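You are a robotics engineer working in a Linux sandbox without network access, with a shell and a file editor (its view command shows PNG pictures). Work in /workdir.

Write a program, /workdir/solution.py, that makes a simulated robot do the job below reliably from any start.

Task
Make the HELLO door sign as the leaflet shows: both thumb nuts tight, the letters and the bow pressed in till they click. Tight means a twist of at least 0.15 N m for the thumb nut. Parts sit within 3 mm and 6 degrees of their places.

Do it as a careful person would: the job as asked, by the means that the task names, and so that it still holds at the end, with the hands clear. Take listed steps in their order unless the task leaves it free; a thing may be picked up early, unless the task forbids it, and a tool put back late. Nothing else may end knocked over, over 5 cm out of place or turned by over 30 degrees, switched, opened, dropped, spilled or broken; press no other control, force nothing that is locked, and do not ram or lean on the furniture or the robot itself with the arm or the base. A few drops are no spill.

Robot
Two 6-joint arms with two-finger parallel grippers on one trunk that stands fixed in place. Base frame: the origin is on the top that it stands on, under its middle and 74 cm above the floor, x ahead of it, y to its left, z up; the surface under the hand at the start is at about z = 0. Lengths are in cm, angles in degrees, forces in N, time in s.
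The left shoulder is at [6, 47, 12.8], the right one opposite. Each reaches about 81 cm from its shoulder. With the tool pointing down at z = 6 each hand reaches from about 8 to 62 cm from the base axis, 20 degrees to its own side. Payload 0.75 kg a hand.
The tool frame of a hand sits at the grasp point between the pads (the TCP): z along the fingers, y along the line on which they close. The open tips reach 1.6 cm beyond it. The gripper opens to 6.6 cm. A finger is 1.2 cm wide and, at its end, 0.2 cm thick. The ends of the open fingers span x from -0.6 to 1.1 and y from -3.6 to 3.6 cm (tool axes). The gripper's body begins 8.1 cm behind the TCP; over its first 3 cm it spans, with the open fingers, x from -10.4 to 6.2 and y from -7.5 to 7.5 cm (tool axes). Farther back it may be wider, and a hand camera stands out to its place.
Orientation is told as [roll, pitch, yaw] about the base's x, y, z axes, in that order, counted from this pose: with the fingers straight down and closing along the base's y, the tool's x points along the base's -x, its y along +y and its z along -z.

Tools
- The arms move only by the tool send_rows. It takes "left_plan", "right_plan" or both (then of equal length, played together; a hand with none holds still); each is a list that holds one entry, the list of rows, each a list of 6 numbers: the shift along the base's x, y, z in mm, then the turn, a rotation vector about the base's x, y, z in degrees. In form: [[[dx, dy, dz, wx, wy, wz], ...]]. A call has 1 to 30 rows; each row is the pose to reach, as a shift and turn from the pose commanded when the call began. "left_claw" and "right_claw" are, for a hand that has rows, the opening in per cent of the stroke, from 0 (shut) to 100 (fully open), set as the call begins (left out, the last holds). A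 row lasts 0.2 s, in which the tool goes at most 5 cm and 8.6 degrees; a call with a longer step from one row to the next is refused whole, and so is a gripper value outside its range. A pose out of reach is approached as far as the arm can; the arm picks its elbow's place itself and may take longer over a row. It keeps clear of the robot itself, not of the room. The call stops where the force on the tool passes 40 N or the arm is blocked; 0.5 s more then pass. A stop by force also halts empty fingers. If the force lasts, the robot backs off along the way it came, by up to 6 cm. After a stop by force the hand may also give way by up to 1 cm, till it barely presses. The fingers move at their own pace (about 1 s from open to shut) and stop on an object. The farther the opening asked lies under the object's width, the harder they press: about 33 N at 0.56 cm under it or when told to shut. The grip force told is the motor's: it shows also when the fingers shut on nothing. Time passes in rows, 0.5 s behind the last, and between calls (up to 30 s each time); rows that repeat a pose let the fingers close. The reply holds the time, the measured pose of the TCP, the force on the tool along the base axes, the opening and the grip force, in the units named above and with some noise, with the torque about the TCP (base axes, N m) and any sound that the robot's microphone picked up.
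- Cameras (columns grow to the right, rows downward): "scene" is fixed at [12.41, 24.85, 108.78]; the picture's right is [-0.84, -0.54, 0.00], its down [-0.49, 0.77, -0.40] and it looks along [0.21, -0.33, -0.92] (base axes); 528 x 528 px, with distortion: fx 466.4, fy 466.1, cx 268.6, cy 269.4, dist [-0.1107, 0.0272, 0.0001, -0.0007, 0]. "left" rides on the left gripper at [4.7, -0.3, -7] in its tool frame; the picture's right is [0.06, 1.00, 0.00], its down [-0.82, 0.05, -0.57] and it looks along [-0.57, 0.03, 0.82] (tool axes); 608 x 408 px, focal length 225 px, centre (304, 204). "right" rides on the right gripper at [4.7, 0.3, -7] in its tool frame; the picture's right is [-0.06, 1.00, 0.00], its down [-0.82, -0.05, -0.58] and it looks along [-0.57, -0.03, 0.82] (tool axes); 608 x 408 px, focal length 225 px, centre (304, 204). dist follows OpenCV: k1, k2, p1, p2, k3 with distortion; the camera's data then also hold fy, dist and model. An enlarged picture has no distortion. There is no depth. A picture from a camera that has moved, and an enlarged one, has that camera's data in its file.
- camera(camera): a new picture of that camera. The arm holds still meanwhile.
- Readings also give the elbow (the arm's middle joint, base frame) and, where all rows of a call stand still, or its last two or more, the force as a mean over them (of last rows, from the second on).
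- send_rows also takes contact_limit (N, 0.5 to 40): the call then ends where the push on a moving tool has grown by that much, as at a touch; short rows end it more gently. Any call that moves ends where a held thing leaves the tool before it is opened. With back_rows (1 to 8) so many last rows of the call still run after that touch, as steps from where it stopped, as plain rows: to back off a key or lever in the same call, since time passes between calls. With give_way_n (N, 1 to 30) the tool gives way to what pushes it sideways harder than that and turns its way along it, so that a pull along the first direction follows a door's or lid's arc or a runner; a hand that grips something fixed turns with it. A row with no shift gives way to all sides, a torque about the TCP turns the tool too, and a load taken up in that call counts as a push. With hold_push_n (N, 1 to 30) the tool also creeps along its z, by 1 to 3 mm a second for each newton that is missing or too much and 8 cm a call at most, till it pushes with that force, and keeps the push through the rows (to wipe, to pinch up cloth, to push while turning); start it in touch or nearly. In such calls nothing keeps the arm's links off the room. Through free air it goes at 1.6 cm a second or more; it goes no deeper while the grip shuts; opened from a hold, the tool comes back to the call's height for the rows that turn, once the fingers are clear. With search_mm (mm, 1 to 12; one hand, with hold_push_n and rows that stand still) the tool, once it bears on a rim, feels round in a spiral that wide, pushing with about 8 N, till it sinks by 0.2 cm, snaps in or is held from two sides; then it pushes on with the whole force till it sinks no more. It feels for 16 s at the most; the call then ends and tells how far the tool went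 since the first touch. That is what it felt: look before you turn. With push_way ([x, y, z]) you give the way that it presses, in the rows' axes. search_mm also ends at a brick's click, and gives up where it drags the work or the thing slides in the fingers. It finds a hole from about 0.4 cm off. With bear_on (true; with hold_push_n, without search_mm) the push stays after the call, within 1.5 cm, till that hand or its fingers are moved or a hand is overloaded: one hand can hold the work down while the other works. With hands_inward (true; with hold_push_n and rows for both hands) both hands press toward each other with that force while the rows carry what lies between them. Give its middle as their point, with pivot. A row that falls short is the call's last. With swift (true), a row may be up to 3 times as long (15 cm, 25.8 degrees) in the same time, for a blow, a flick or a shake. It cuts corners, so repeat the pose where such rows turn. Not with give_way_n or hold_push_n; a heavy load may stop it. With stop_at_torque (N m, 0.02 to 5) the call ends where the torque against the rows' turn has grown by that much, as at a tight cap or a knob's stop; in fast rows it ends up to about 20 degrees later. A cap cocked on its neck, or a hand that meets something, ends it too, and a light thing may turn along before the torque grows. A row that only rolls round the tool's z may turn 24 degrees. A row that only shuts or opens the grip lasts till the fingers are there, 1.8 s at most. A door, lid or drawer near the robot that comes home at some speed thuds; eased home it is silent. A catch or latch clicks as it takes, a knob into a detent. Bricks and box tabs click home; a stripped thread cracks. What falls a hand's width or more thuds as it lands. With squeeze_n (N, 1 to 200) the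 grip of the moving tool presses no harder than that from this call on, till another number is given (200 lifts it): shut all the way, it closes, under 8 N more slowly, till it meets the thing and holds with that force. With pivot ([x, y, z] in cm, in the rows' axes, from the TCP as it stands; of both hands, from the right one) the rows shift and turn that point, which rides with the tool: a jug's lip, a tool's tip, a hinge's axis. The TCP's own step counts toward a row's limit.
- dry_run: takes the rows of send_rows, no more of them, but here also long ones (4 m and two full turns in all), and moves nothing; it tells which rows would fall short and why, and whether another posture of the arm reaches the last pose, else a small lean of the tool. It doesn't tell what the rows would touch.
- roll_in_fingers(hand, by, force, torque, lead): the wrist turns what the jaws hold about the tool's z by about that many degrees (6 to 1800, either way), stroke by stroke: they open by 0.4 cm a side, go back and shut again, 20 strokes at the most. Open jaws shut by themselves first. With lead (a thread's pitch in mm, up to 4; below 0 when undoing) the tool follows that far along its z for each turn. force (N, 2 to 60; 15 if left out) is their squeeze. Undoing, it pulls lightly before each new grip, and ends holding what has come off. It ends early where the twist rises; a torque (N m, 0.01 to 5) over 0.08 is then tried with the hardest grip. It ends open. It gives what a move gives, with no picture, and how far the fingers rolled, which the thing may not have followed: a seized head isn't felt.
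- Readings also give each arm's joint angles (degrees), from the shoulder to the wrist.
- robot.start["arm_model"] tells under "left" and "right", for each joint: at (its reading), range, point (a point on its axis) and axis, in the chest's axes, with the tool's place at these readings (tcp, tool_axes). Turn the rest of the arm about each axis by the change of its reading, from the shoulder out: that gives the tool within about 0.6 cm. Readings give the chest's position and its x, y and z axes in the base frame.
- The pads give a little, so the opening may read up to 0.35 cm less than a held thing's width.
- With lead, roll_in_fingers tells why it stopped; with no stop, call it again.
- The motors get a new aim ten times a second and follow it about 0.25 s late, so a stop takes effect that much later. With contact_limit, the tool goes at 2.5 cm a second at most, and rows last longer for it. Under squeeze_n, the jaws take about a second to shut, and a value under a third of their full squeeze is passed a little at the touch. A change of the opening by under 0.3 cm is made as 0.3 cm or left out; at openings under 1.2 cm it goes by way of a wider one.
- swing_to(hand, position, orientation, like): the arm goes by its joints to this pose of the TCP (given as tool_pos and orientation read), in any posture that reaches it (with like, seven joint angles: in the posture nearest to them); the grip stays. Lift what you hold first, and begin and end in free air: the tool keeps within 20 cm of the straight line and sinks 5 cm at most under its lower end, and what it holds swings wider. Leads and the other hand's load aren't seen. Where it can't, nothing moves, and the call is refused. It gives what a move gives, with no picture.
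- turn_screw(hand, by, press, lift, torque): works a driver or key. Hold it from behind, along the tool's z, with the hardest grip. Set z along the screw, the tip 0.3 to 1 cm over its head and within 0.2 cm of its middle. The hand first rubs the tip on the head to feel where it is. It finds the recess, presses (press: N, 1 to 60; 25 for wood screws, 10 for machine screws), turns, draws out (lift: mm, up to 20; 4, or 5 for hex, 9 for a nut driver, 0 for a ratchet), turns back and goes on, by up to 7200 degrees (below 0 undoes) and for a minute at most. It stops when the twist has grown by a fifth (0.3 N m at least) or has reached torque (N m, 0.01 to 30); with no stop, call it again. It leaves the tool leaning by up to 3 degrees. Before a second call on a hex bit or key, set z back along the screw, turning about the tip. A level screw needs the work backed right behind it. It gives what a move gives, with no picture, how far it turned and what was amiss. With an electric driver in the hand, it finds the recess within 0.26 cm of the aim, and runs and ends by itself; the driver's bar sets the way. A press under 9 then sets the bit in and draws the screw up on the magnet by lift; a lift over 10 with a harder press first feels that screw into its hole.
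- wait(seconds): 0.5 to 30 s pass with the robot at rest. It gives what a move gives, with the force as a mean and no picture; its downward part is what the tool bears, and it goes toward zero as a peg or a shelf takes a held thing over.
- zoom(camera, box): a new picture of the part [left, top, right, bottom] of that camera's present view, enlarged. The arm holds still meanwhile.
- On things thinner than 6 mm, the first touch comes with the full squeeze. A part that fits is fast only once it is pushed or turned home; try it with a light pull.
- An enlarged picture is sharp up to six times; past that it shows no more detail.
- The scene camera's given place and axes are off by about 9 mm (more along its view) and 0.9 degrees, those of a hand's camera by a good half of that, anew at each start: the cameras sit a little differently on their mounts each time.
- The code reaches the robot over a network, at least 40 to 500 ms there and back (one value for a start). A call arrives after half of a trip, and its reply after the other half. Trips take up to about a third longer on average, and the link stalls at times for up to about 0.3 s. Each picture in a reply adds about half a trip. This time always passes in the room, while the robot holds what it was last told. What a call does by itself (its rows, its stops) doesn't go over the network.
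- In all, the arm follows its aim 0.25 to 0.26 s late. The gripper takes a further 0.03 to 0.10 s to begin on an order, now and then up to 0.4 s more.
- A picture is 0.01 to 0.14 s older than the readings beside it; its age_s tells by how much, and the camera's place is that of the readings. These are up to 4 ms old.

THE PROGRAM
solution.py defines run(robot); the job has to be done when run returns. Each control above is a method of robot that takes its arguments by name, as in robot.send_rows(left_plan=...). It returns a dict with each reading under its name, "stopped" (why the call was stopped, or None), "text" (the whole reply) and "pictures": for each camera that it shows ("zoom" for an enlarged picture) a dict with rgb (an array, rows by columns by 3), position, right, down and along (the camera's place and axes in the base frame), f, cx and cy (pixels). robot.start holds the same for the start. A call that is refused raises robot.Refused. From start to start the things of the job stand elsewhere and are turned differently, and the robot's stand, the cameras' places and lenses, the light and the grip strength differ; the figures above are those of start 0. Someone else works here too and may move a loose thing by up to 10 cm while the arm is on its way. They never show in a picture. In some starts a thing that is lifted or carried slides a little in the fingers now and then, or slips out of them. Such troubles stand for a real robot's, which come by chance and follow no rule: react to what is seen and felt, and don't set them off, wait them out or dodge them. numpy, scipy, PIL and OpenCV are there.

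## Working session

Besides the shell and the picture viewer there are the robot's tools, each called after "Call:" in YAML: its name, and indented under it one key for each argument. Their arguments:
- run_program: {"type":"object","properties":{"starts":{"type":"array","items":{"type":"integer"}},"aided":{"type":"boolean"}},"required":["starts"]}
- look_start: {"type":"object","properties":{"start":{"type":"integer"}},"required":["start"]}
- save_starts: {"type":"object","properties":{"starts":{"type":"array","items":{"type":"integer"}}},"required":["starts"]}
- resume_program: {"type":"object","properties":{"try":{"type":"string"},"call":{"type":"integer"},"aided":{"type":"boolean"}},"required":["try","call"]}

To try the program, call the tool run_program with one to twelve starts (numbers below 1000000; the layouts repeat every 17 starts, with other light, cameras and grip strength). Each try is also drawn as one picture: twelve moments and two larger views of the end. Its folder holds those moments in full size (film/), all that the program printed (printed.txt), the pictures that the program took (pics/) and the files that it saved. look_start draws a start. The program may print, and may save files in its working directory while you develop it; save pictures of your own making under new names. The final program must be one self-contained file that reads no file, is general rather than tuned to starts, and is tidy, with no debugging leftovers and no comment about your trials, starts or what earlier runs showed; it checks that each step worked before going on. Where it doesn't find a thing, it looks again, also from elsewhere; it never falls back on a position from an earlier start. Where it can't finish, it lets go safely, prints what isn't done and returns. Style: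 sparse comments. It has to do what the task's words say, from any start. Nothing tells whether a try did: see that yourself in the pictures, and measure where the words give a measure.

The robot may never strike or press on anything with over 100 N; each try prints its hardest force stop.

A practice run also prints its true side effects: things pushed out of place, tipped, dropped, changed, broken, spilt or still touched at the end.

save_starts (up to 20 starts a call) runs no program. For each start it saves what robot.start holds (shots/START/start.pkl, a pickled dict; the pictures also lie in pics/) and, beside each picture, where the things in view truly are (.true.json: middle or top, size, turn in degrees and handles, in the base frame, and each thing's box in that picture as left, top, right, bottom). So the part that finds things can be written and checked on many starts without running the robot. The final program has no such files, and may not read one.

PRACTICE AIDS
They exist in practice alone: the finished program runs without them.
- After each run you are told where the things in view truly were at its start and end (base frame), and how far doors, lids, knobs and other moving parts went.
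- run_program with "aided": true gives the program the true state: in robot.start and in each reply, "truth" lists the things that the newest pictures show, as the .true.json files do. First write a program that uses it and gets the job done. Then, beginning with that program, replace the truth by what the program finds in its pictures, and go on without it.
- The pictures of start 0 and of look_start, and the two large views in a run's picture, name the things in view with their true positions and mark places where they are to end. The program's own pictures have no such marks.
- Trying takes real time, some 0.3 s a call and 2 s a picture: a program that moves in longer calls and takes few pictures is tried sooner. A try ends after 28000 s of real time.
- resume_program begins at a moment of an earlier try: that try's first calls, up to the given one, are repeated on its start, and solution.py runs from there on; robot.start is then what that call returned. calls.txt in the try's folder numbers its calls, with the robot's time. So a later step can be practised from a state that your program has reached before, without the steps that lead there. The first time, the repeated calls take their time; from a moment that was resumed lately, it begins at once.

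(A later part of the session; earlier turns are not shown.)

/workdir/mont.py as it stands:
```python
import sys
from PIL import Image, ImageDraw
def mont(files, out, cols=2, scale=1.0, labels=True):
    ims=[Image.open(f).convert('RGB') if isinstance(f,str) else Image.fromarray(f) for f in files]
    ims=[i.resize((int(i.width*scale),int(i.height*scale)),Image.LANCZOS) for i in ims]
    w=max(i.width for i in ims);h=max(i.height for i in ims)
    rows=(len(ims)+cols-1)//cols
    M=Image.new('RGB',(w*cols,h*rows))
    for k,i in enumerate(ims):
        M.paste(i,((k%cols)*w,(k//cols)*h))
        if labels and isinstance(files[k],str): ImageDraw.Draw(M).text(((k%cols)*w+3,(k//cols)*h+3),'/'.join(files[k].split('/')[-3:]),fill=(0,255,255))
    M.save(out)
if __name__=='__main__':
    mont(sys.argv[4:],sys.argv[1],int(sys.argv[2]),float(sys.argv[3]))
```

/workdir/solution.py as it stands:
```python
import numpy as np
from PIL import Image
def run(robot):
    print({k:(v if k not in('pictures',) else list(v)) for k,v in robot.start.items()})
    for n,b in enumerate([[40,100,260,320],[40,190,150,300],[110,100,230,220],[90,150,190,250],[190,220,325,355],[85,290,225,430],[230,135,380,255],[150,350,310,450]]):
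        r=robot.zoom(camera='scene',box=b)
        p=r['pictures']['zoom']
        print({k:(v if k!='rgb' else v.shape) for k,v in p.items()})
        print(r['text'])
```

View /workdir/v/l1.png

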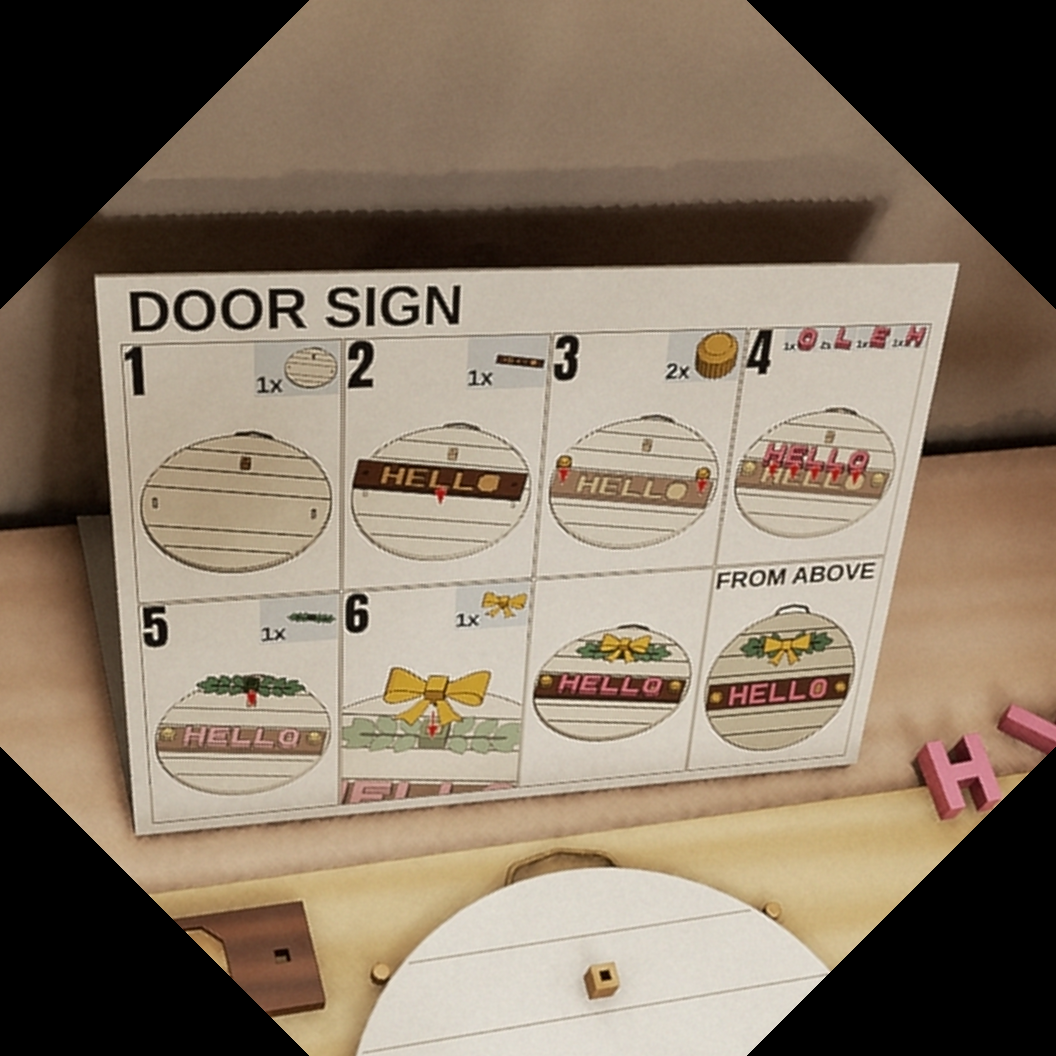

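View /workdir/v/m.png

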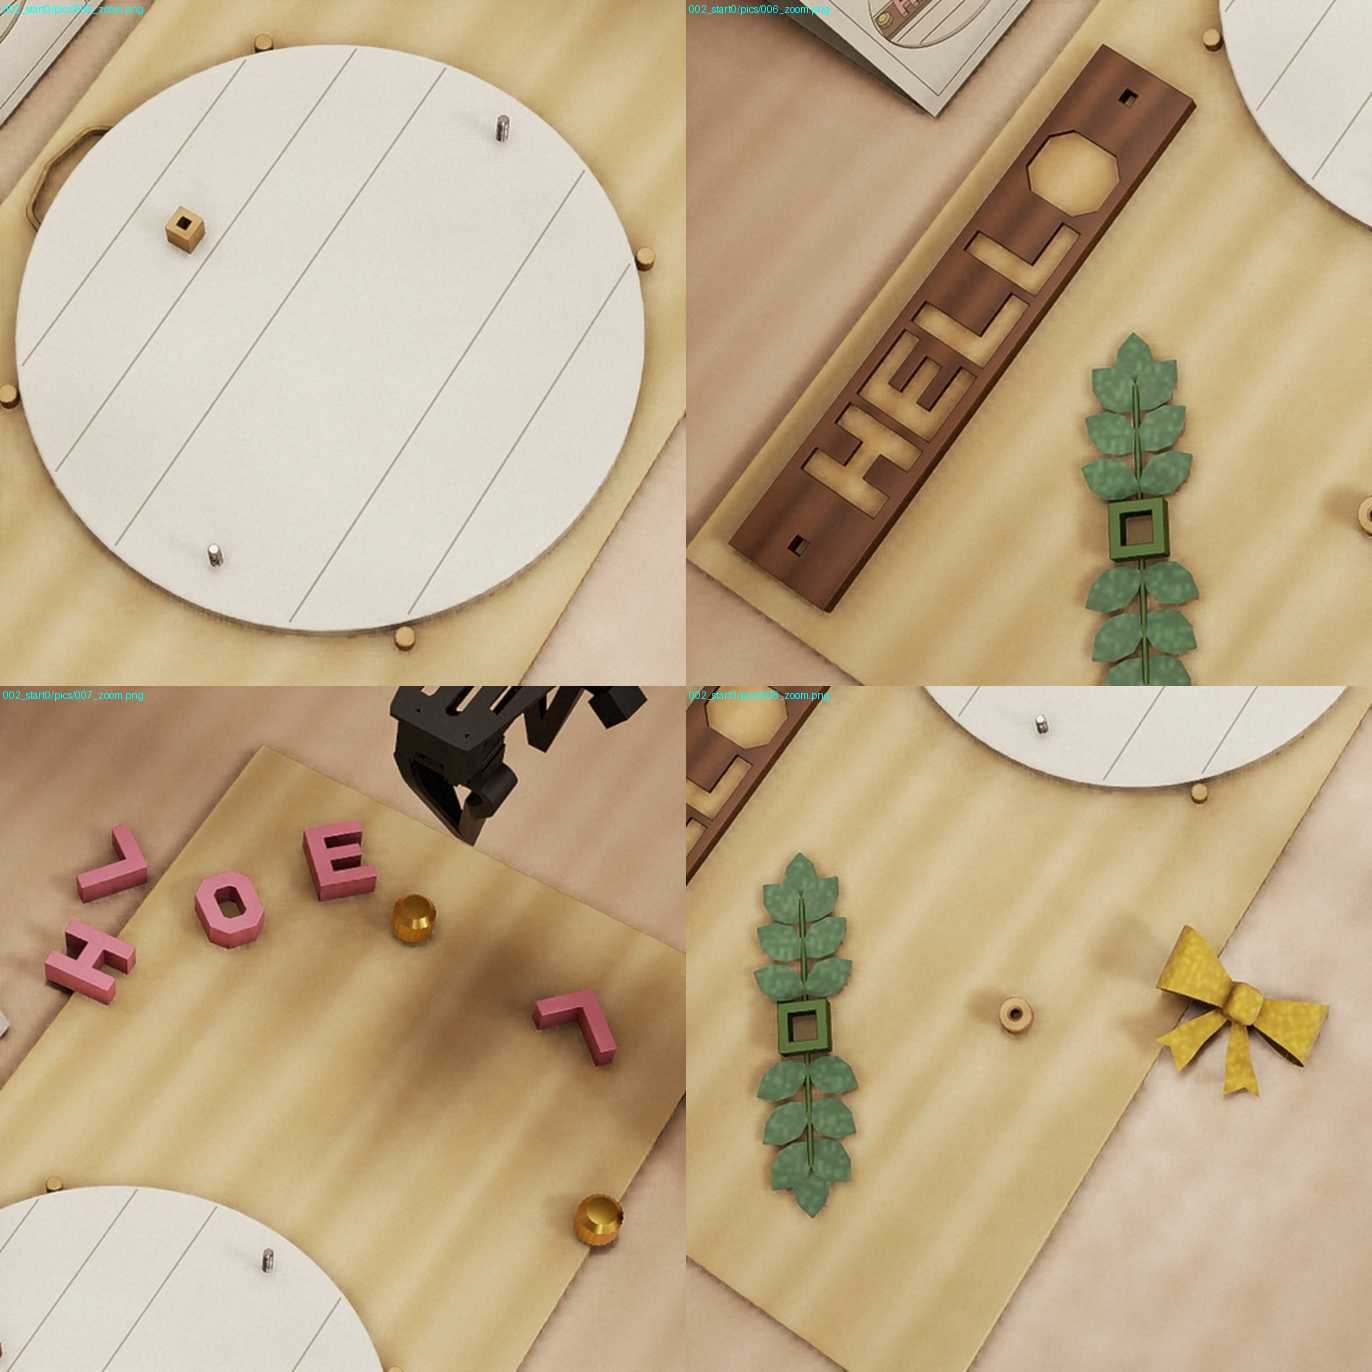

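View /workdir/runs/002_start0/film.png

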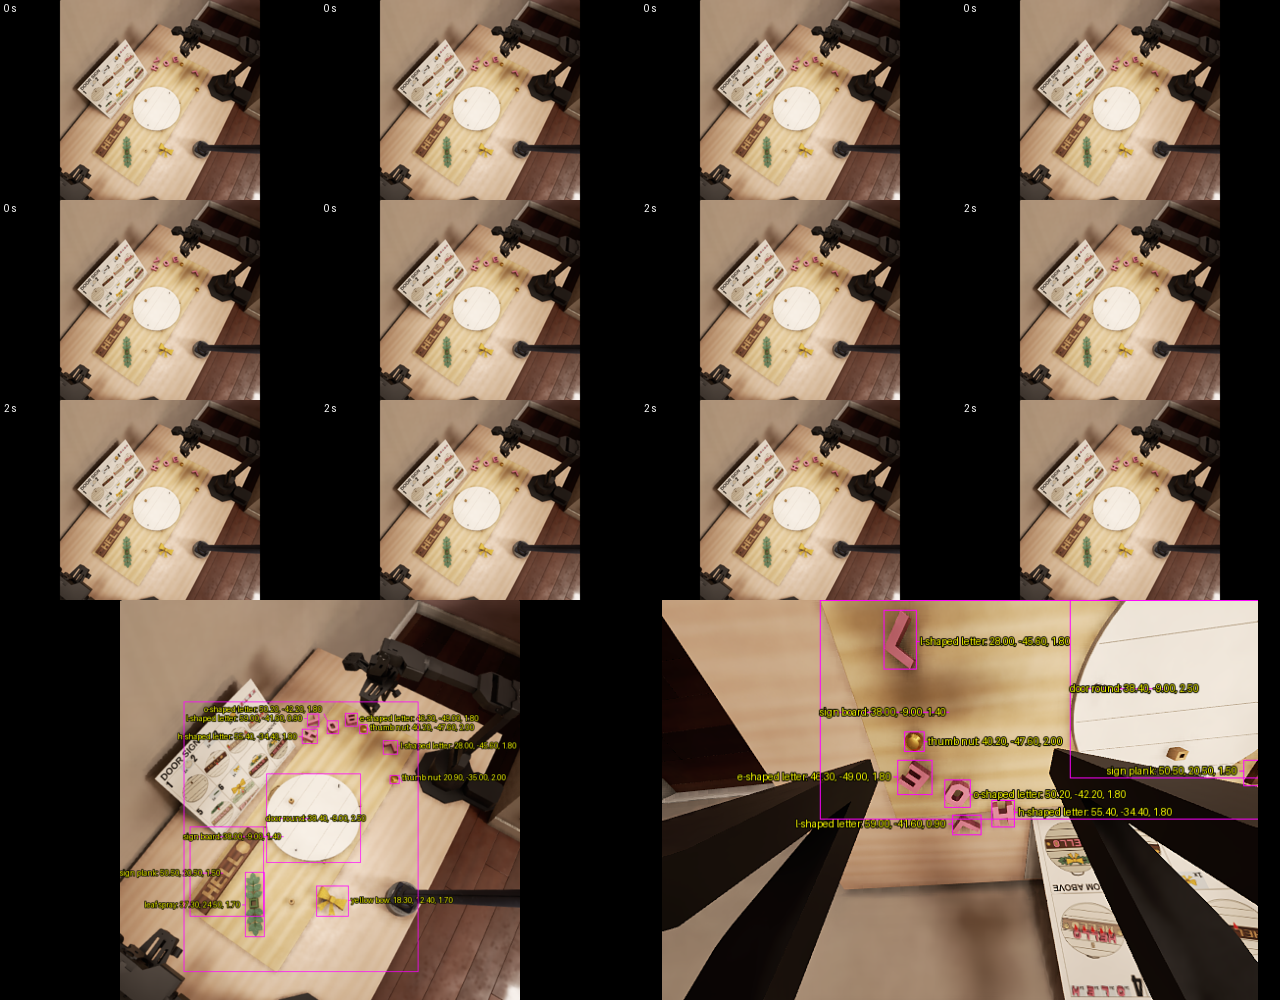

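```bash
cd /workdir; python3 - <<'E'
import pickle, json, numpy as np
from mont import mont
ims=[]
for s in range(17):
    d=pickle.load(open(f'shots/{s}/start.pkl','rb'))
    p=d['pictures']['scene']
    ims.append(p['rgb'])
    print(s, p['position'], p['along'], p['f'], d['left_tool_pos'], d['right_tool_pos'], d['chest position'], d['pictures']['left']['f'], d['pictures']['right']['f'])
    T=json.load(open(f'shots/{s}/pics/000_scene.true.json'))['things']
    print('   ', '; '.join(f"{t['name'][:7]} {t['centre']} {t['yaw']:.0f}"+(f" t{t['tilt']}" if t['tilt'] else '') for t in T))
mont(ims[:9],'v/a.png',3,1.0); mont(ims[9:],'v/b.png',3,1.0)
E
```

```text
0 [ 12.41  24.85 108.78] [ 0.2135 -0.334  -0.9181] 466.4 [39.7, 46.96, 28.23] [33.9, -38.92, 28.8] [0.0, 0.02, 12.78] 224.8 224.8
    sign pl [50.5, 20.5, 1.5] -90; leaf sp [37.3, 24.5, 1.7] -52; thumb n [40.2, -47.6, 2.0] 76; thumb n [20.9, -35.0, 2.0] 80; h-shape [55.4, -34.4, 1.8] 94; e-shape [46.3, -49.0, 1.8] -136; l-shape [59.0, -41.6, 0.9] -36; l-shape [28.0, -45.6, 1.8] 47; o-shape [50.2, -42.2, 1.8] 53; yellow  [18.3, 12.4, 1.7] -173 t24; door ro [38.4, -9.0, 2.5] -90; sign bo [38.0, -9.0, 1.4] -90
1 [ 12.32  -8.51 119.37] [ 0.2266  0.0453 -0.9729] 416.3 [39.59, 47.0, 20.47] [29.37, -36.25, 35.19] [-0.0, -0.01, 12.79] 224.8 224.8
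    sign pl [50.5, 20.5, 1.5] -90; leaf sp [39.5, 21.0, 1.7] -86; thumb n [28.2, -49.5, 2.0] 70; thumb n [53.3, -35.9, 2.0] 112; h-shape [51.4, -30.5, 1.8] 100; e-shape [52.8, -46.5, 1.8] 135; l-shape [43.9, -34.1, 1.8] -113; l-shape [25.6, -33.1, 1.8] 68; o-shape [49.1, -55.6, 1.6] 78 t25; yellow  [31.8, 16.2, 2.2] 89 t23; door ro [38.4, -9.0, 2.5] -90
2 [  9.89 -24.62 116.13] [ 0.2487  0.0741 -0.9657] 471.1 [39.68, 46.96, 28.98] [29.81, -46.03, 29.47] [0.0, 0.01, 12.79] 224.8 224.8
    sign pl [50.5, 20.5, 1.5] -90; leaf sp [39.5, 21.0, 1.7] -86; thumb n [36.0, -34.4, 2.0] -151; thumb n [32.8, -42.9, 2.0] 10; h-shape [28.2, -49.3, 1.8] -95; e-shape [37.3, -27.8, 1.8] 97; l-shape [50.7, -51.9, 1.8] -113; l-shape [18.1, -42.1, 0.9] -168; o-shape [42.0, -41.6, 1.8] 52; yellow  [24.7, 22.6, 2.2] 178 t23
3 [  9.38 -12.51 116.56] [ 0.2236 -0.0181 -0.9745] 446.2 [39.67, 47.1, 25.68] [29.53, -34.61, 26.22] [0.01, -0.01, 12.82] 224.8 224.8
    sign pl [50.5, 20.5, 1.5] -90; leaf sp [37.9, 25.5, 1.7] 80; thumb n [26.0, -44.8, 2.0] -132; thumb n [46.6, -54.3, 2.0] -168; h-shape [56.2, -35.4, 1.6] -76 t18; e-shape [34.6, -34.1, 1.8] -116; l-shape [36.2, -54.0, 1.8] -28; l-shape [45.4, -44.1, 1.8] 90; o-shape [25.8, -28.8, 1.8] 104; yellow  [23.1, 13.0, 2.2] -28 t23; door ro [38.4, -9.0, 2.5] -90; sign bo [38.0, -9.0, 1.4] -90
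4 [  2.    45.41 102.21] [ 0.2735 -0.4976 -0.8232] 535.7 [39.64, 46.94, 27.4] [30.73, -39.39, 27.8] [0.0, 0.01, 12.81] 224.8 224.8
    sign pl [49.3, 21.6, 1.5] 93; leaf sp [36.0, 12.9, 1.7] -51; thumb n [52.4, -35.5, 2.0] 153; thumb n [35.2, -35.5, 2.0] -178; h-shape [35.9, -55.6, 1.8] -42; e-shape [23.4, -36.3, 1.8] 179; l-shape [40.6, -38.9, 1.8] -154; l-shape [53.8, -55.3, 1.8] 169; o-shape [27.9, -55.4, 1.8] 6; yellow  [19.8, 11.9, 2.5] 178 t36; door ro [38.4, -14.0, 2.5] -90; sign bo [38.0, -14.0, 1.4] -90
5 [-15.08  27.5  142.61] [ 0.3274 -0.3103 -0.8925] 551.7 [39.61, 46.95, 20.45] [32.53, -41.06, 34.18] [0.01, 0.01, 12.79] 224.8 224.8
    sign pl [50.5, 20.5, 1.5] -90; leaf sp [39.4, 25.6, 1.7] -86; thumb n [56.8, -39.4, 1.1] -167; thumb n [48.4, -46.0, 2.0] -66; h-shape [51.0, -35.8, 1.8] 49; e-shape [37.0, -42.6, 1.8] -153; l-shape [25.7, -48.6, 1.8] -58; l-shape [20.3, -30.2, 1.8] 94; o-shape [22.2, -38.6, 1.8] -20; yellow  [24.7, 14.9, 2.6] 73 t24
6 [ -6.5    9.64 113.47] [ 0.3763 -0.1533 -0.9137] 370.1 [39.62, 46.93, 20.5] [33.61, -37.81, 31.02] [0.01, -0.0, 12.8] 224.8 224.8
    sign pl [56.5, 28.2, 1.3] -94 t11; leaf sp [41.9, 17.4, 1.7] 91; thumb n [25.6, -46.7, 2.0] -98; thumb n [47.6, -52.4, 2.0] -175; h-shape [18.2, -31.3, 1.3] -125 t11; e-shape [56.3, -28.6, 1.6] 30 t17; l-shape [47.0, -31.1, 1.8] 55; l-shape [40.1, -51.2, 1.8] 71; o-shape [50.1, -41.4, 1.8] 58; yellow  [20.5, 13.6, 1.6] 52 t12; door ro [38.4, -9.0, 2.5] -90; sign bo [38.0, -9.0, 1.4] -90
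7 [  7.76  52.03 101.09] [ 0.2323 -0.5084 -0.8292] 499.3 [39.72, 46.95, 28.84] [26.01, -39.33, 29.17] [-0.0, 0.01, 12.79] 224.8 224.8
    sign pl [50.5, 28.2, 1.5] -91; leaf sp [36.5, 18.0, 1.7] 77; thumb n [40.7, -40.1, 2.0] 176; thumb n [19.2, -33.4, 1.1] -118; h-shape [30.2, -46.2, 1.8] 97; e-shape [37.5, -32.5, 1.8] -98; l-shape [30.8, -30.3, 1.8] -48; l-shape [54.1, -46.6, 1.8] 121; o-shape [35.6, -39.3, 1.8] 85; yellow  [19.9, 17.0, 1.6] 59 t12; door ro [38.4, -9.0, 2.5] -90; sign bo [38.0, -9.0, 1.4] -90
8 [ 12.99  13.87 116.16] [ 0.2476 -0.2003 -0.9479] 401.1 [39.64, 46.93, 25.16] [36.58, -38.96, 25.53] [0.0, -0.02, 12.82] 224.8 224.8
    sign pl [55.2, 29.2, 1.5] 75; leaf sp [38.6, 21.1, 1.7] -86; thumb n [41.3, -53.4, 2.0] 92; thumb n [31.6, -41.6, 2.0] 149; h-shape [53.4, -48.1, 1.8] -12; e-shape [34.8, -49.9, 1.8] -64; l-shape [21.0, -29.2, 1.8] -166; l-shape [49.9, -38.5, 1.8] -179; o-shape [23.4, -41.6, 1.8] 150; yellow  [19.4, 17.3, 2.5] -12 t36; door ro [38.4, -9.0, 2.5] -90; sign bo [38.0, -9.0, 1.4] -90
9 [  6.83  28.13 106.86] [ 0.2537 -0.3254 -0.9109] 462.4 [39.52, 46.97, 20.4] [28.23, -30.94, 33.54] [0.02, -0.0, 12.8] 224.8 224.8
    sign pl [51.2, 26.6, 1.5] 75; leaf sp [39.5, 21.0, 1.7] -86; thumb n [43.4, -34.4, 2.0] 19; thumb n [36.2, -30.3, 2.0] -33; h-shape [40.9, -40.0, 1.8] 18; e-shape [20.4, -35.1, 1.8] -149; l-shape [29.9, -31.9, 1.8] 31; l-shape [41.9, -27.9, 1.8] -98; o-shape [37.6, -47.8, 1.8] 165; yellow  [23.2, 21.8, 2.2] 78 t23; door ro [38.4, -9.0, 2.5] -90; sign bo [38.0, -9.0, 1.4] -90
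10 [-10.62   4.32 110.43] [ 0.4011 -0.0598 -0.9141] 399.3 [39.58, 47.05, 20.39] [28.53, -30.66, 34.94] [0.01, -0.0, 12.8] 224.8 224.8
    sign pl [50.5, 20.5, 1.5] -90; leaf sp [39.5, 21.0, 1.7] -86; thumb n [43.9, -29.4, 2.0] -34; thumb n [36.3, -47.9, 2.0] -142; h-shape [22.4, -29.1, 1.8] -23; e-shape [42.1, -51.2, 1.8] -19; l-shape [19.2, -37.3, 1.4] 105 t18; l-shape [26.3, -45.8, 1.8] 122; o-shape [57.2, -34.0, 1.4] -72 t14; yellow  [26.0, 13.4, 2.6] 104 t24; door ro [38.4, -9.0, 2.5] -90; sign bo [38.0, -9.0, 1.4] -90
11 [ -0.87  47.37 100.42] [ 0.2843 -0.526  -0.8015] 505.8 [39.66, 46.96, 29.41] [35.49, -36.94, 29.84] [-0.02, 0.0, 12.81] 224.8 224.8
    sign pl [50.5, 20.5, 1.5] -90; leaf sp [39.5, 21.0, 1.7] -86; thumb n [36.0, -51.5, 2.0] -86; thumb n [40.1, -56.3, 1.1] 117; h-shape [26.2, -42.8, 1.8] 35; e-shape [47.0, -57.2, 1.3] -174 t13; l-shape [54.6, -32.1, 1.8] 164; l-shape [17.9, -28.3, 1.0] 109 t18; o-shape [54.0, -45.3, 1.8] 5; yellow  [18.0, 17.7, 1.7] 3 t24; door ro [38.4, -9.0, 2.5] -90; sign bo [38.0, -9.0, 1.4] -90
12 [ -8.89 -11.74 145.22] [ 2.856e-01  1.000e-04 -9.583e-01] 611.1 [29.03, -0.54, 22.42] [33.05, -49.6, 28.62] [-0.01, -0.0, 12.8] 224.8 224.8
    sign pl [50.5, 20.5, 1.5] -90; leaf sp [39.5, 21.0, 1.7] -86; thumb n [36.5, -34.6, 2.0] 90; thumb n [19.2, -27.8, 1.1] 22; h-shape [36.0, -47.3, 1.8] -129; e-shape [44.3, -56.6, 1.4] 6 t15; l-shape [25.3, -29.6, 1.8] 0; l-shape [51.5, -30.6, 1.8] 76; o-shape [52.5, -40.7, 1.8] 50; yellow  [23.1, 19.1, 3.1] 139 t55; door ro [38.4, -9.0, 2.5] -90; sign bo [38.0, -9.0, 1.4] -90; door si [69.3, -11.4, 13.3] -90
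13 [  6.46  25.54 116.32] [ 0.2273 -0.3477 -0.9096] 458.1 [39.6, 46.96, 20.49] [34.44, -37.8, 32.8] [0.01, -0.01, 12.81] 224.8 224.8
    sign pl [47.8, 29.4, 1.5] -90; leaf sp [35.3, 19.4, 1.7] 121; thumb n [22.9, -38.7, 2.0] -165; thumb n [31.4, -50.4, 2.0] -10; h-shape [54.2, -50.4, 1.8] 66; e-shape [33.3, -31.5, 1.8] 29; l-shape [25.0, -47.9, 1.8] 154; l-shape [44.8, -50.4, 1.8] -83; o-shape [41.7, -42.0, 1.8] -164; yellow  [20.9, 19.6, 1.6] 106 t12; door ro [38.4, -9.0, 2.5] -90; sign bo [38.0, -9.0, 1.4] -90
14 [  9.79  10.64 115.18] [ 0.1701 -0.18   -0.9688] 463.9 [39.58, 46.94, 20.43] [26.73, -32.25, 35.04] [-0.0, 0.0, 12.81] 224.8 224.8
    sign pl [50.5, 20.5, 1.5] -90; leaf sp [40.3, 22.9, 1.7] -72; thumb n [31.3, -29.6, 2.0] -68; thumb n [40.3, -31.2, 2.0] 164; h-shape [29.6, -42.3, 1.8] -91; e-shape [25.7, -49.2, 1.8] 163; l-shape [37.4, -40.9, 1.8] -180; l-shape [37.0, -56.2, 1.5] 149 t14; o-shape [51.3, -32.0, 1.8] 96; yellow  [19.8, 21.9, 1.8] -117 t34; door ro [38.4, -9.0, 2.5] -90; sign bo [38.0, -9.0, 1.4] -90
15 [  9.08 -15.37 111.92] [ 0.3004  0.0364 -0.9531] 464.1 [39.69, 47.0, 28.74] [31.62, -34.52, 29.23] [-0.01, 0.0, 12.8] 224.8 224.8
    sign pl [56.2, 27.5, 1.5] -179 t3; leaf sp [34.5, 17.6, 1.7] -88; thumb n [38.7, -47.0, 2.0] -81; thumb n [20.8, -30.8, 2.0] 154; h-shape [53.3, -47.4, 1.8] 132; e-shape [43.1, -55.6, 1.6] 123 t18; l-shape [49.1, -38.4, 1.8] 103; l-shape [38.9, -37.8, 1.8] 36; o-shape [21.4, -43.4, 1.8] -122; yellow  [20.8, 12.2, 2.5] -179 t36; door ro [38.4, -9.0, 2.5] -90; sign bo [38.0, -9.0, 1.4] -90
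16 [-14.95  15.11 150.09] [ 0.3654 -0.1544 -0.918 ] 502.2 [39.56, 47.05, 20.47] [35.27, -39.76, 31.7] [0.0, -0.0, 12.8] 224.8 224.8
    sign pl [50.5, 20.5, 1.5] -90; leaf sp [39.5, 21.0, 1.7] -86; thumb n [49.3, -54.3, 2.0] -165; thumb n [39.2, -53.8, 2.0] 130; h-shape [31.5, -48.4, 1.8] 59; e-shape [35.7, -31.5, 1.8] 126; l-shape [18.2, -37.9, 0.9] -173; l-shape [49.6, -31.9, 1.8] 74; o-shape [55.3, -49.8, 1.8] -150; yellow  [23.0, 17.3, 2.7] 11 t34; door ro [38.4, -9.0, 2.5] -90; sign bo [38.0, -9.0, 1.4] -90
```

View /workdir/v/a.png

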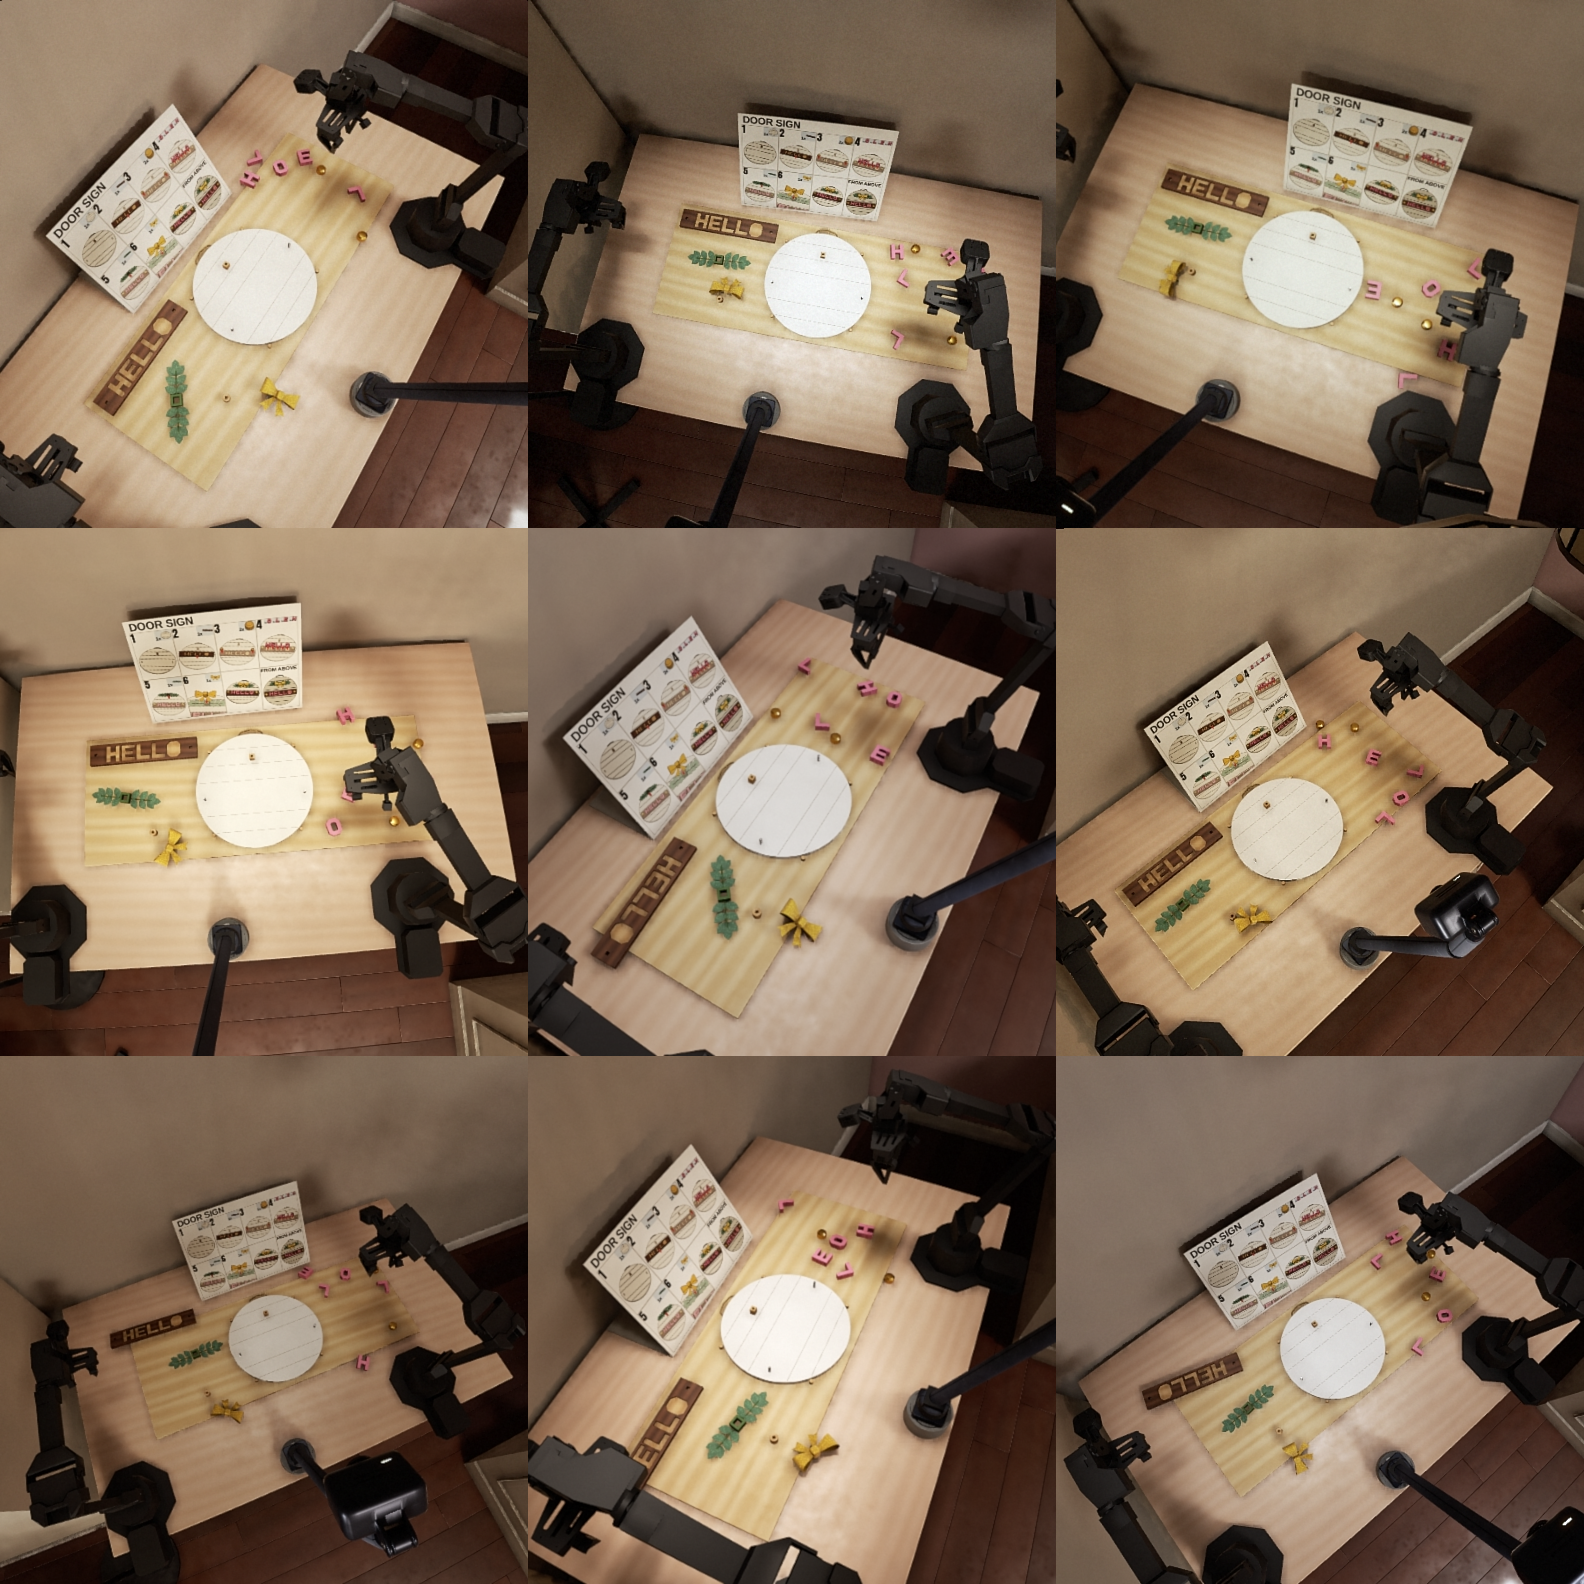

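View /workdir/v/b.png

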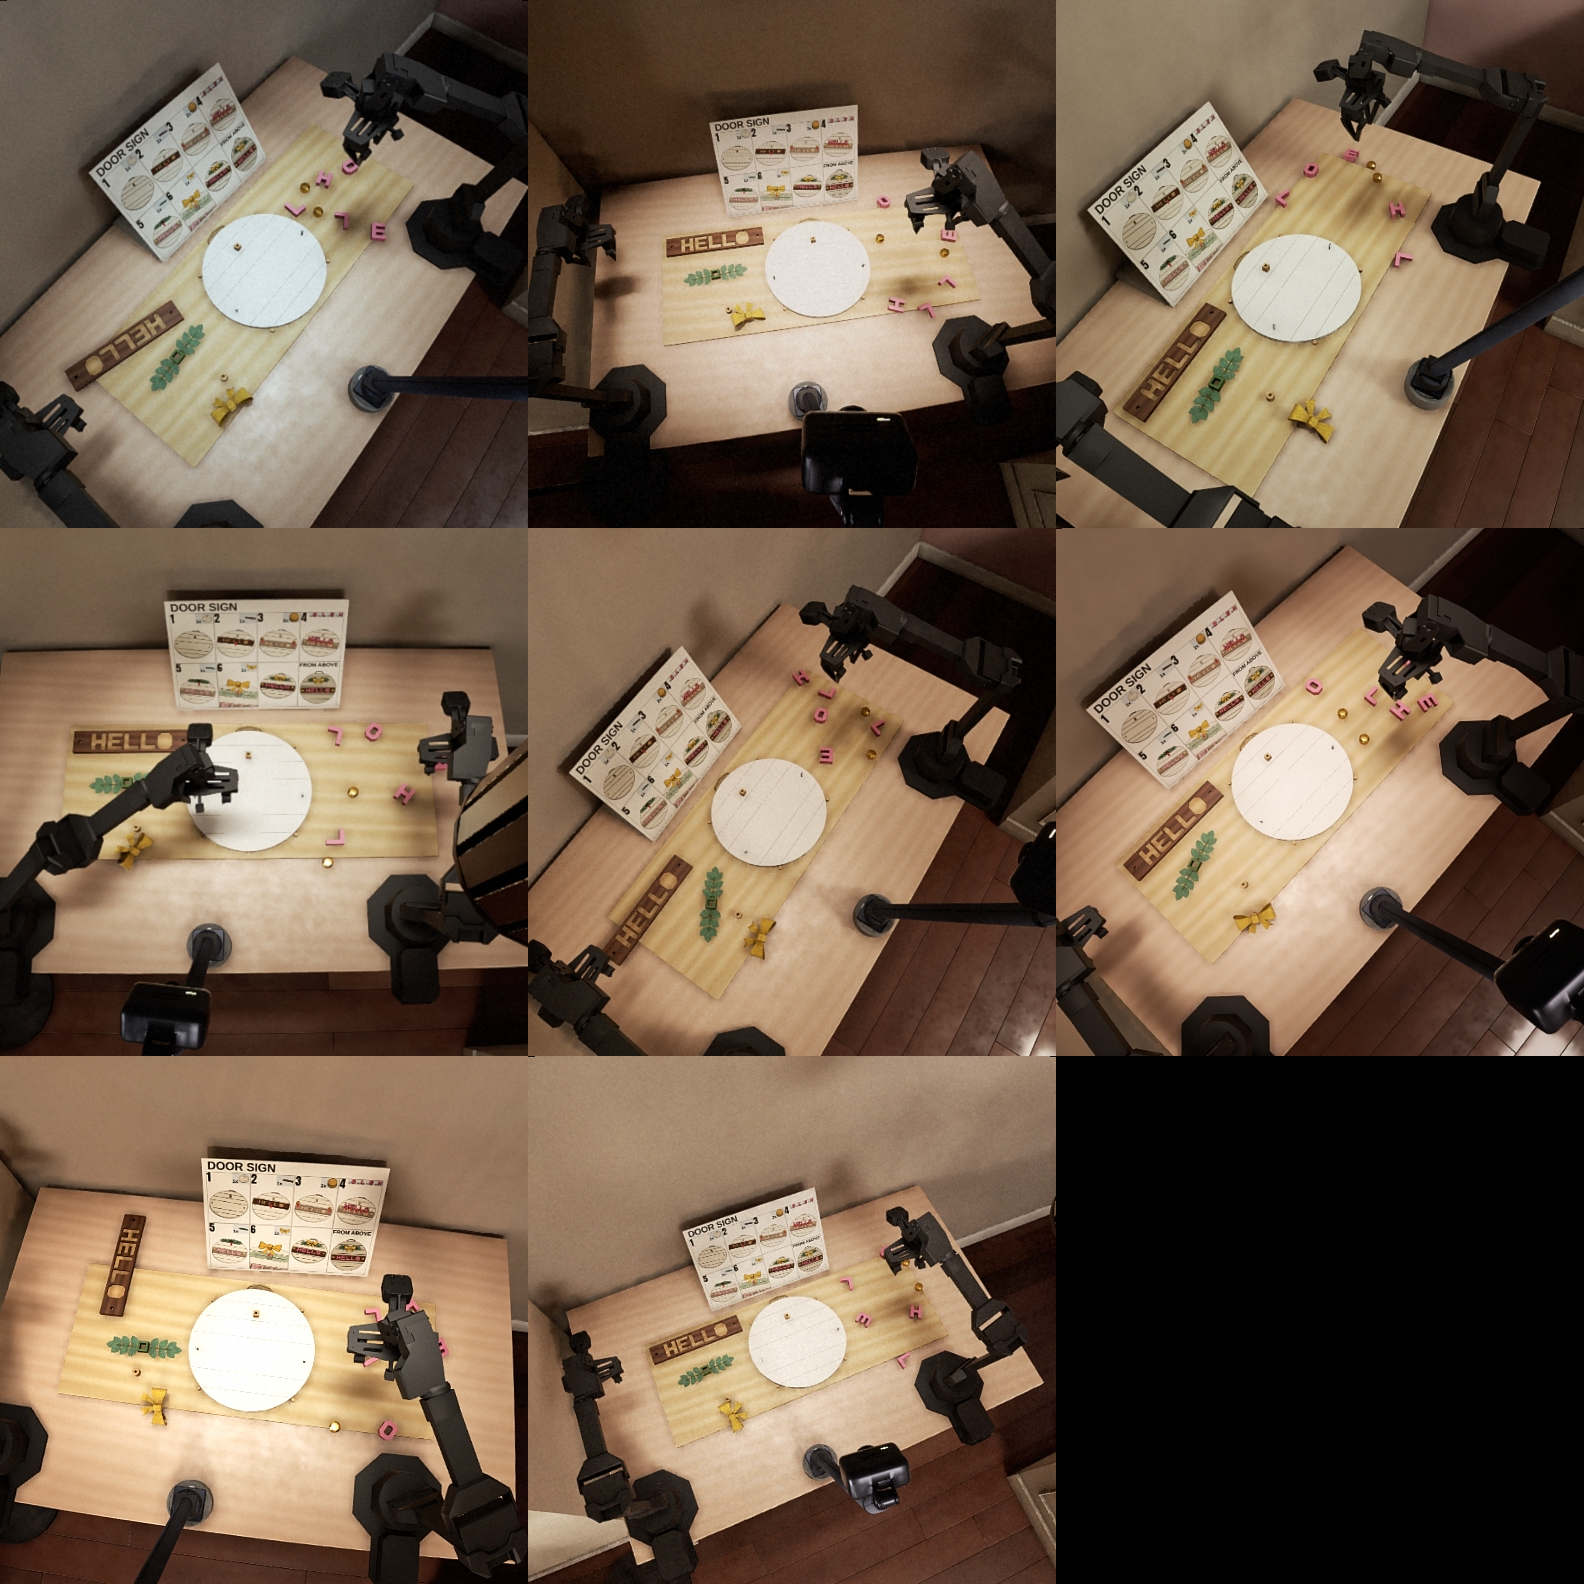

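```bash
cd /workdir
cat > exp_lib.py <<'E'
import numpy as np, pickle
from scipy.spatial.transform import Rotation as Rot
R0=np.diag([-1.,1,-1])
def rpy2R(o): return Rot.from_euler('xyz',o,degrees=True).as_matrix()@R0
class Rig:
    def __init__(s,robot):
        s.r=robot; s.last=robot.start; s.log=[]
    def pose(s,h): return np.array(s.last[h+'_tool_pos'],float), rpy2R(s.last[h+'_orientation'])
    def rel(s,h,dp,rv=(0,0,0),step=4.0,astep=8.0,hold=1,**kw):
        dp=np.array(dp,float);rv=np.array(rv,float)
        n=int(max(1,np.ceil(np.linalg.norm(dp)/step),np.ceil(np.linalg.norm(rv)/astep)))
        rows=[list(np.r_[dp*10,rv]*(i+1)/n) for i in range(n)]
        rows+= [rows[-1]]*hold
        r=s.r.send_rows(**{h+'_plan':[rows]},**kw); s.last=r
        return r
    def go(s,h,p,R,it=2,**kw):
        for i in range(it):
            p0,Rm=s.pose(h)
            r=s.rel(h,np.array(p)-p0,Rot.from_matrix(R@Rm.T).as_rotvec(degrees=True),**kw)
            p1,R1=s.pose(h)
            print('go',h,np.round(p,2),'err',np.round(p1-p,2),np.round(Rot.from_matrix(R1@R.T).as_rotvec(degrees=True),1),r[h+'_ft_force'],r['stopped'])
    def pic(s,cam,box=None):
        r=s.r.camera(camera=cam) if box is None else s.r.zoom(camera=cam,box=box)
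        return r
E
cat exp_lib.py > solution.py; cat >> solution.py <<'E'
def run(robot):
    g=Rig(robot)
    r=g.rel('right',[0,0,-2]); print(r['text']); print(list(r), list(r.get('pictures',{})))
    g.go('right',[44,-42,10],rpy2R([0,0,0]),it=3)
    r=g.pic('right'); print(r['text'],list(r))
    r=g.pic('right',[204,100,404,234]); print(r['text'],{k:(v if k!='rgb' else v.shape) for k,v in r['pictures']['zoom'].items()})
    g.go('right',[52,-42,6],rpy2R([0,0,0]),it=3)
    g.pic('right')
    g.go('right',[42,-47.6,6],rpy2R([0,0,0]),it=3)
    g.pic('right')
    g.pic('right',[204,60,404,194])
    g.go('left',[22,12.4,8],rpy2R([0,0,0]),it=3)
    g.pic('left')
    g.go('left',[40,24.5,8],rpy2R([0,0,0]),it=3)
    g.pic('left')
    g.go('left',[52,20.5,8],rpy2R([0,0,0]),it=3)
    g.pic('left')
    g.go('left',[50.5,20.5,8],rpy2R([0,0,-90]),it=3)
    g.pic('left')
    g.pic('scene')
    for d in (0.05,0.1,0.2,0.4):
      for ax in range(3):
        for sg in (1,1,1,-1,-1,-1):
            v=np.zeros(3);v[ax]=sg*d
            p0,R_=g.pose('right'); r=g.rel('right',v); p1,R1=g.pose('right')
            print(v,np.round(p1-p0,2),np.round(Rot.from_matrix(R1@R_.T).as_rotvec(degrees=True),1),r['right_ft_force'],r['right_joint angles'],r['time'])
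E
```

```text
(no output)
```

Call:
run_program:
  starts: [0]

```text
start 0: the program ran to its end; ended at 116 s after 104 calls; force stops 0; side effects: none; picture: runs/003_start0/film.png
truly, at the start (base frame, cm): sign plank middle [50.5, 20.5, 1.5], turned -90.0 degrees; leaf spray middle [37.3, 24.5, 1.7], turned -52.0 degrees; thumb nut middle [40.2, -47.6, 2.0], turned 76.0 degrees; thumb nut middle [20.9, -35.0, 2.0], turned 80.0 degrees; h-shaped letter middle [55.4, -34.4, 1.8], turned 94.0 degrees; e-shaped letter middle [46.3, -49.0, 1.8], turned -136.0 degrees; l-shaped letter middle [59.0, -41.6, 0.9], turned -36.0 degrees; l-shaped letter middle [28.0, -45.6, 1.8], turned 47.0 degrees; o-shaped letter middle [50.2, -42.2, 1.8], turned 53.0 degrees; yellow bow middle [18.3, 12.4, 1.7], turned -173.0 degrees; door round middle [38.4, -9.0, 2.5], turned -90.0 degrees; sign board middle [38.0, -9.0, 1.4], turned -90.0 degrees
truly, at the end (base frame, cm): sign plank middle [50.5, 20.5, 1.5], turned -90.0 degrees; leaf spray middle [37.3, 24.5, 1.7], turned -52.0 degrees; thumb nut middle [40.2, -47.6, 2.0], turned 76.0 degrees; thumb nut middle [20.9, -35.0, 2.0], turned 80.0 degrees; h-shaped letter middle [55.4, -34.4, 1.8], turned 94.0 degrees; e-shaped letter middle [46.3, -49.0, 1.8], turned -136.0 degrees; l-shaped letter middle [59.0, -41.6, 0.9], turned -36.0 degrees; l-shaped letter middle [28.0, -45.6, 1.8], turned 47.0 degrees; o-shaped letter middle [50.2, -42.2, 1.8], turned 53.0 degrees; yellow bow middle [18.3, 12.4, 1.7], turned -173.0 degrees; door sign leaflet middle [67.9, -8.0, 13.3], turned -92.0 degrees; door round middle [38.4, -9.0, 2.5], turned -90.0 degrees; sign board middle [38.0, -9.0, 1.4], turned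 -90.0 degrees
[-0.   0.3 -0. ] [-2.3, 0.3, -3.7] [-0.5, 7.6, 0.0, 112.8, -0.1, 59.3, -0.5] 92.1
[ 0.   0.  -0.2] [ 0.01 -0.11  0.02] [ 0.   0.  -0.1] [1.0, 0.1, -0.1] [-0.7, 7.6, 0.0, 112.7, -0.1, 59.3, -0.6] 93.2
[ 0.   0.  -0.2] [ 0.12 -0.02  0.01] [-0.  -0.3 -0. ] [1.1, 0.7, 0.1] [-0.7, 7.6, 0.0, 112.7, -0.1, 59.0, -0.6] 94.3
[ 0.   0.  -0.2] [ 0.15  0.01 -0.02] [-0.  -0.4  0. ] [4.4, 0.0, 2.1] [-0.7, 7.6, 0.0, 112.7, -0.1, 58.6, -0.6] 95.5
[0.4 0.  0. ] [0. 0. 0.] [0. 0. 0.] [-6.2, 0.0, -1.0] [-0.7, 7.6, 0.0, 112.7, -0.1, 58.5, -0.6] 96.6
[0.4 0.  0. ] [ 0.48 -0.05  0.12] [-0.  -0.4 -0. ] [-8.5, 0.3, -1.1] [-0.8, 8.2, 0.0, 111.7, -0.1, 58.7, -0.7] 97.7
[0.4 0.  0. ] [ 0.41 -0.03  0.04] [0. 0. 0.] [-7.8, -0.2, -0.9] [-0.8, 8.8, 0.0, 110.8, -0.1, 59.0, -0.7] 98.8
[-0.4  0.   0. ] [-0.04  0.   -0.03] [0.  0.1 0. ] [3.6, 0.3, 1.9] [-0.8, 8.8, 0.0, 110.8, -0.1, 59.0, -0.7] 99.9
[-0.4  0.   0. ] [-0.49  0.02 -0.39] [ 0.   0.7 -0. ] [7.5, 0.5, 0.8] [-0.8, 8.8, 0.0, 111.7, -0.1, 58.9, -0.7] 101.0
[-0.4  0.   0. ] [-0.45  0.   -0.35] [0.  0.7 0. ] [10.2, 1.2, -1.3] [-0.8, 8.8, 0.0, 112.5, -0.1, 58.7, -0.7] 102.1
[0.  0.4 0. ] [ 0.04  0.37 -0.03] [ 0.  -0.2  0.2] [9.0, -0.4, -0.6] [-0.2, 8.7, 0.0, 112.6, -0.1, 58.5, -0.3] 103.3
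[0.  0.4 0. ] [-0.04  0.33  0.  ] [-0.  -0.  -0.1] [8.3, -0.6, -1.9] [0.3, 8.7, 0.0, 112.6, -0.1, 58.5, 0.3] 104.4
[0.  0.4 0. ] [-0.01  0.43 -0.02] [0. 0. 0.] [9.2, -0.4, -1.4] [1.0, 8.7, 0.0, 112.7, -0.1, 58.5, 1.0] 105.5
[ 0.  -0.4  0. ] [-0.02 -0.25  0.03] [ 0.   0.  -0.1] [5.9, 1.0, -3.2] [0.6, 8.6, 0.0, 112.7, -0.1, 58.5, 0.7] 106.6
[ 0.  -0.4  0. ] [ 0.01 -0.41  0.01] [-0.  -0.   0.1] [6.1, 1.2, -2.7] [0.0, 8.6, 0.0, 112.7, -0.1, 58.5, 0.0] 107.7
[ 0.  -0.4  0. ] [-0.02 -0.36  0.  ] [0. 0. 0.] [7.1, 0.4, -1.8] [-0.6, 8.6, 0.0, 112.8, -0.1, 58.5, -0.6] 108.8
[0.  0.  0.4] [-0.13 -0.02  0.13] [-0.   0.2  0. ] [3.8, 0.6, -5.1] [-0.6, 8.4, 0.0, 112.8, -0.1, 59.0, -0.6] 109.9
[0.  0.  0.4] [-0.15  0.01  0.22] [-0.   0.3 -0. ] [2.1, 0.0, -5.6] [-0.7, 8.1, 0.0, 112.7, -0.1, 59.5, -0.6] 111.1
[0.  0.  0.4] [-0.08 -0.01  0.5 ] [-0.   0.1  0. ] [-1.1, 0.5, -5.4] [-0.7, 7.6, 0.0, 112.3, -0.1, 60.6, -0.6] 112.2
[ 0.   0.  -0.4] [ 0.16 -0.02  0.  ] [-0.  -0.3 -0.1] [2.7, 0.0, -1.9] [-0.7, 7.6, 0.0, 112.3, -0.1, 60.3, -0.6] 113.3
[ 0.   0.  -0.4] [0.3  0.   0.01] [-0.  -0.9  0. ] [5.9, 0.9, 0.5] [-0.7, 7.5, 0.0, 112.3, -0.1, 59.4, -0.6] 114.4
[ 0.   0.  -0.4] [ 0.01  0.   -0.14] [-0.  -0.3  0. ] [5.2, 0.8, 1.5] [-0.7, 7.5, 0.0, 112.6, -0.1, 58.7, -0.6] 115.5
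```

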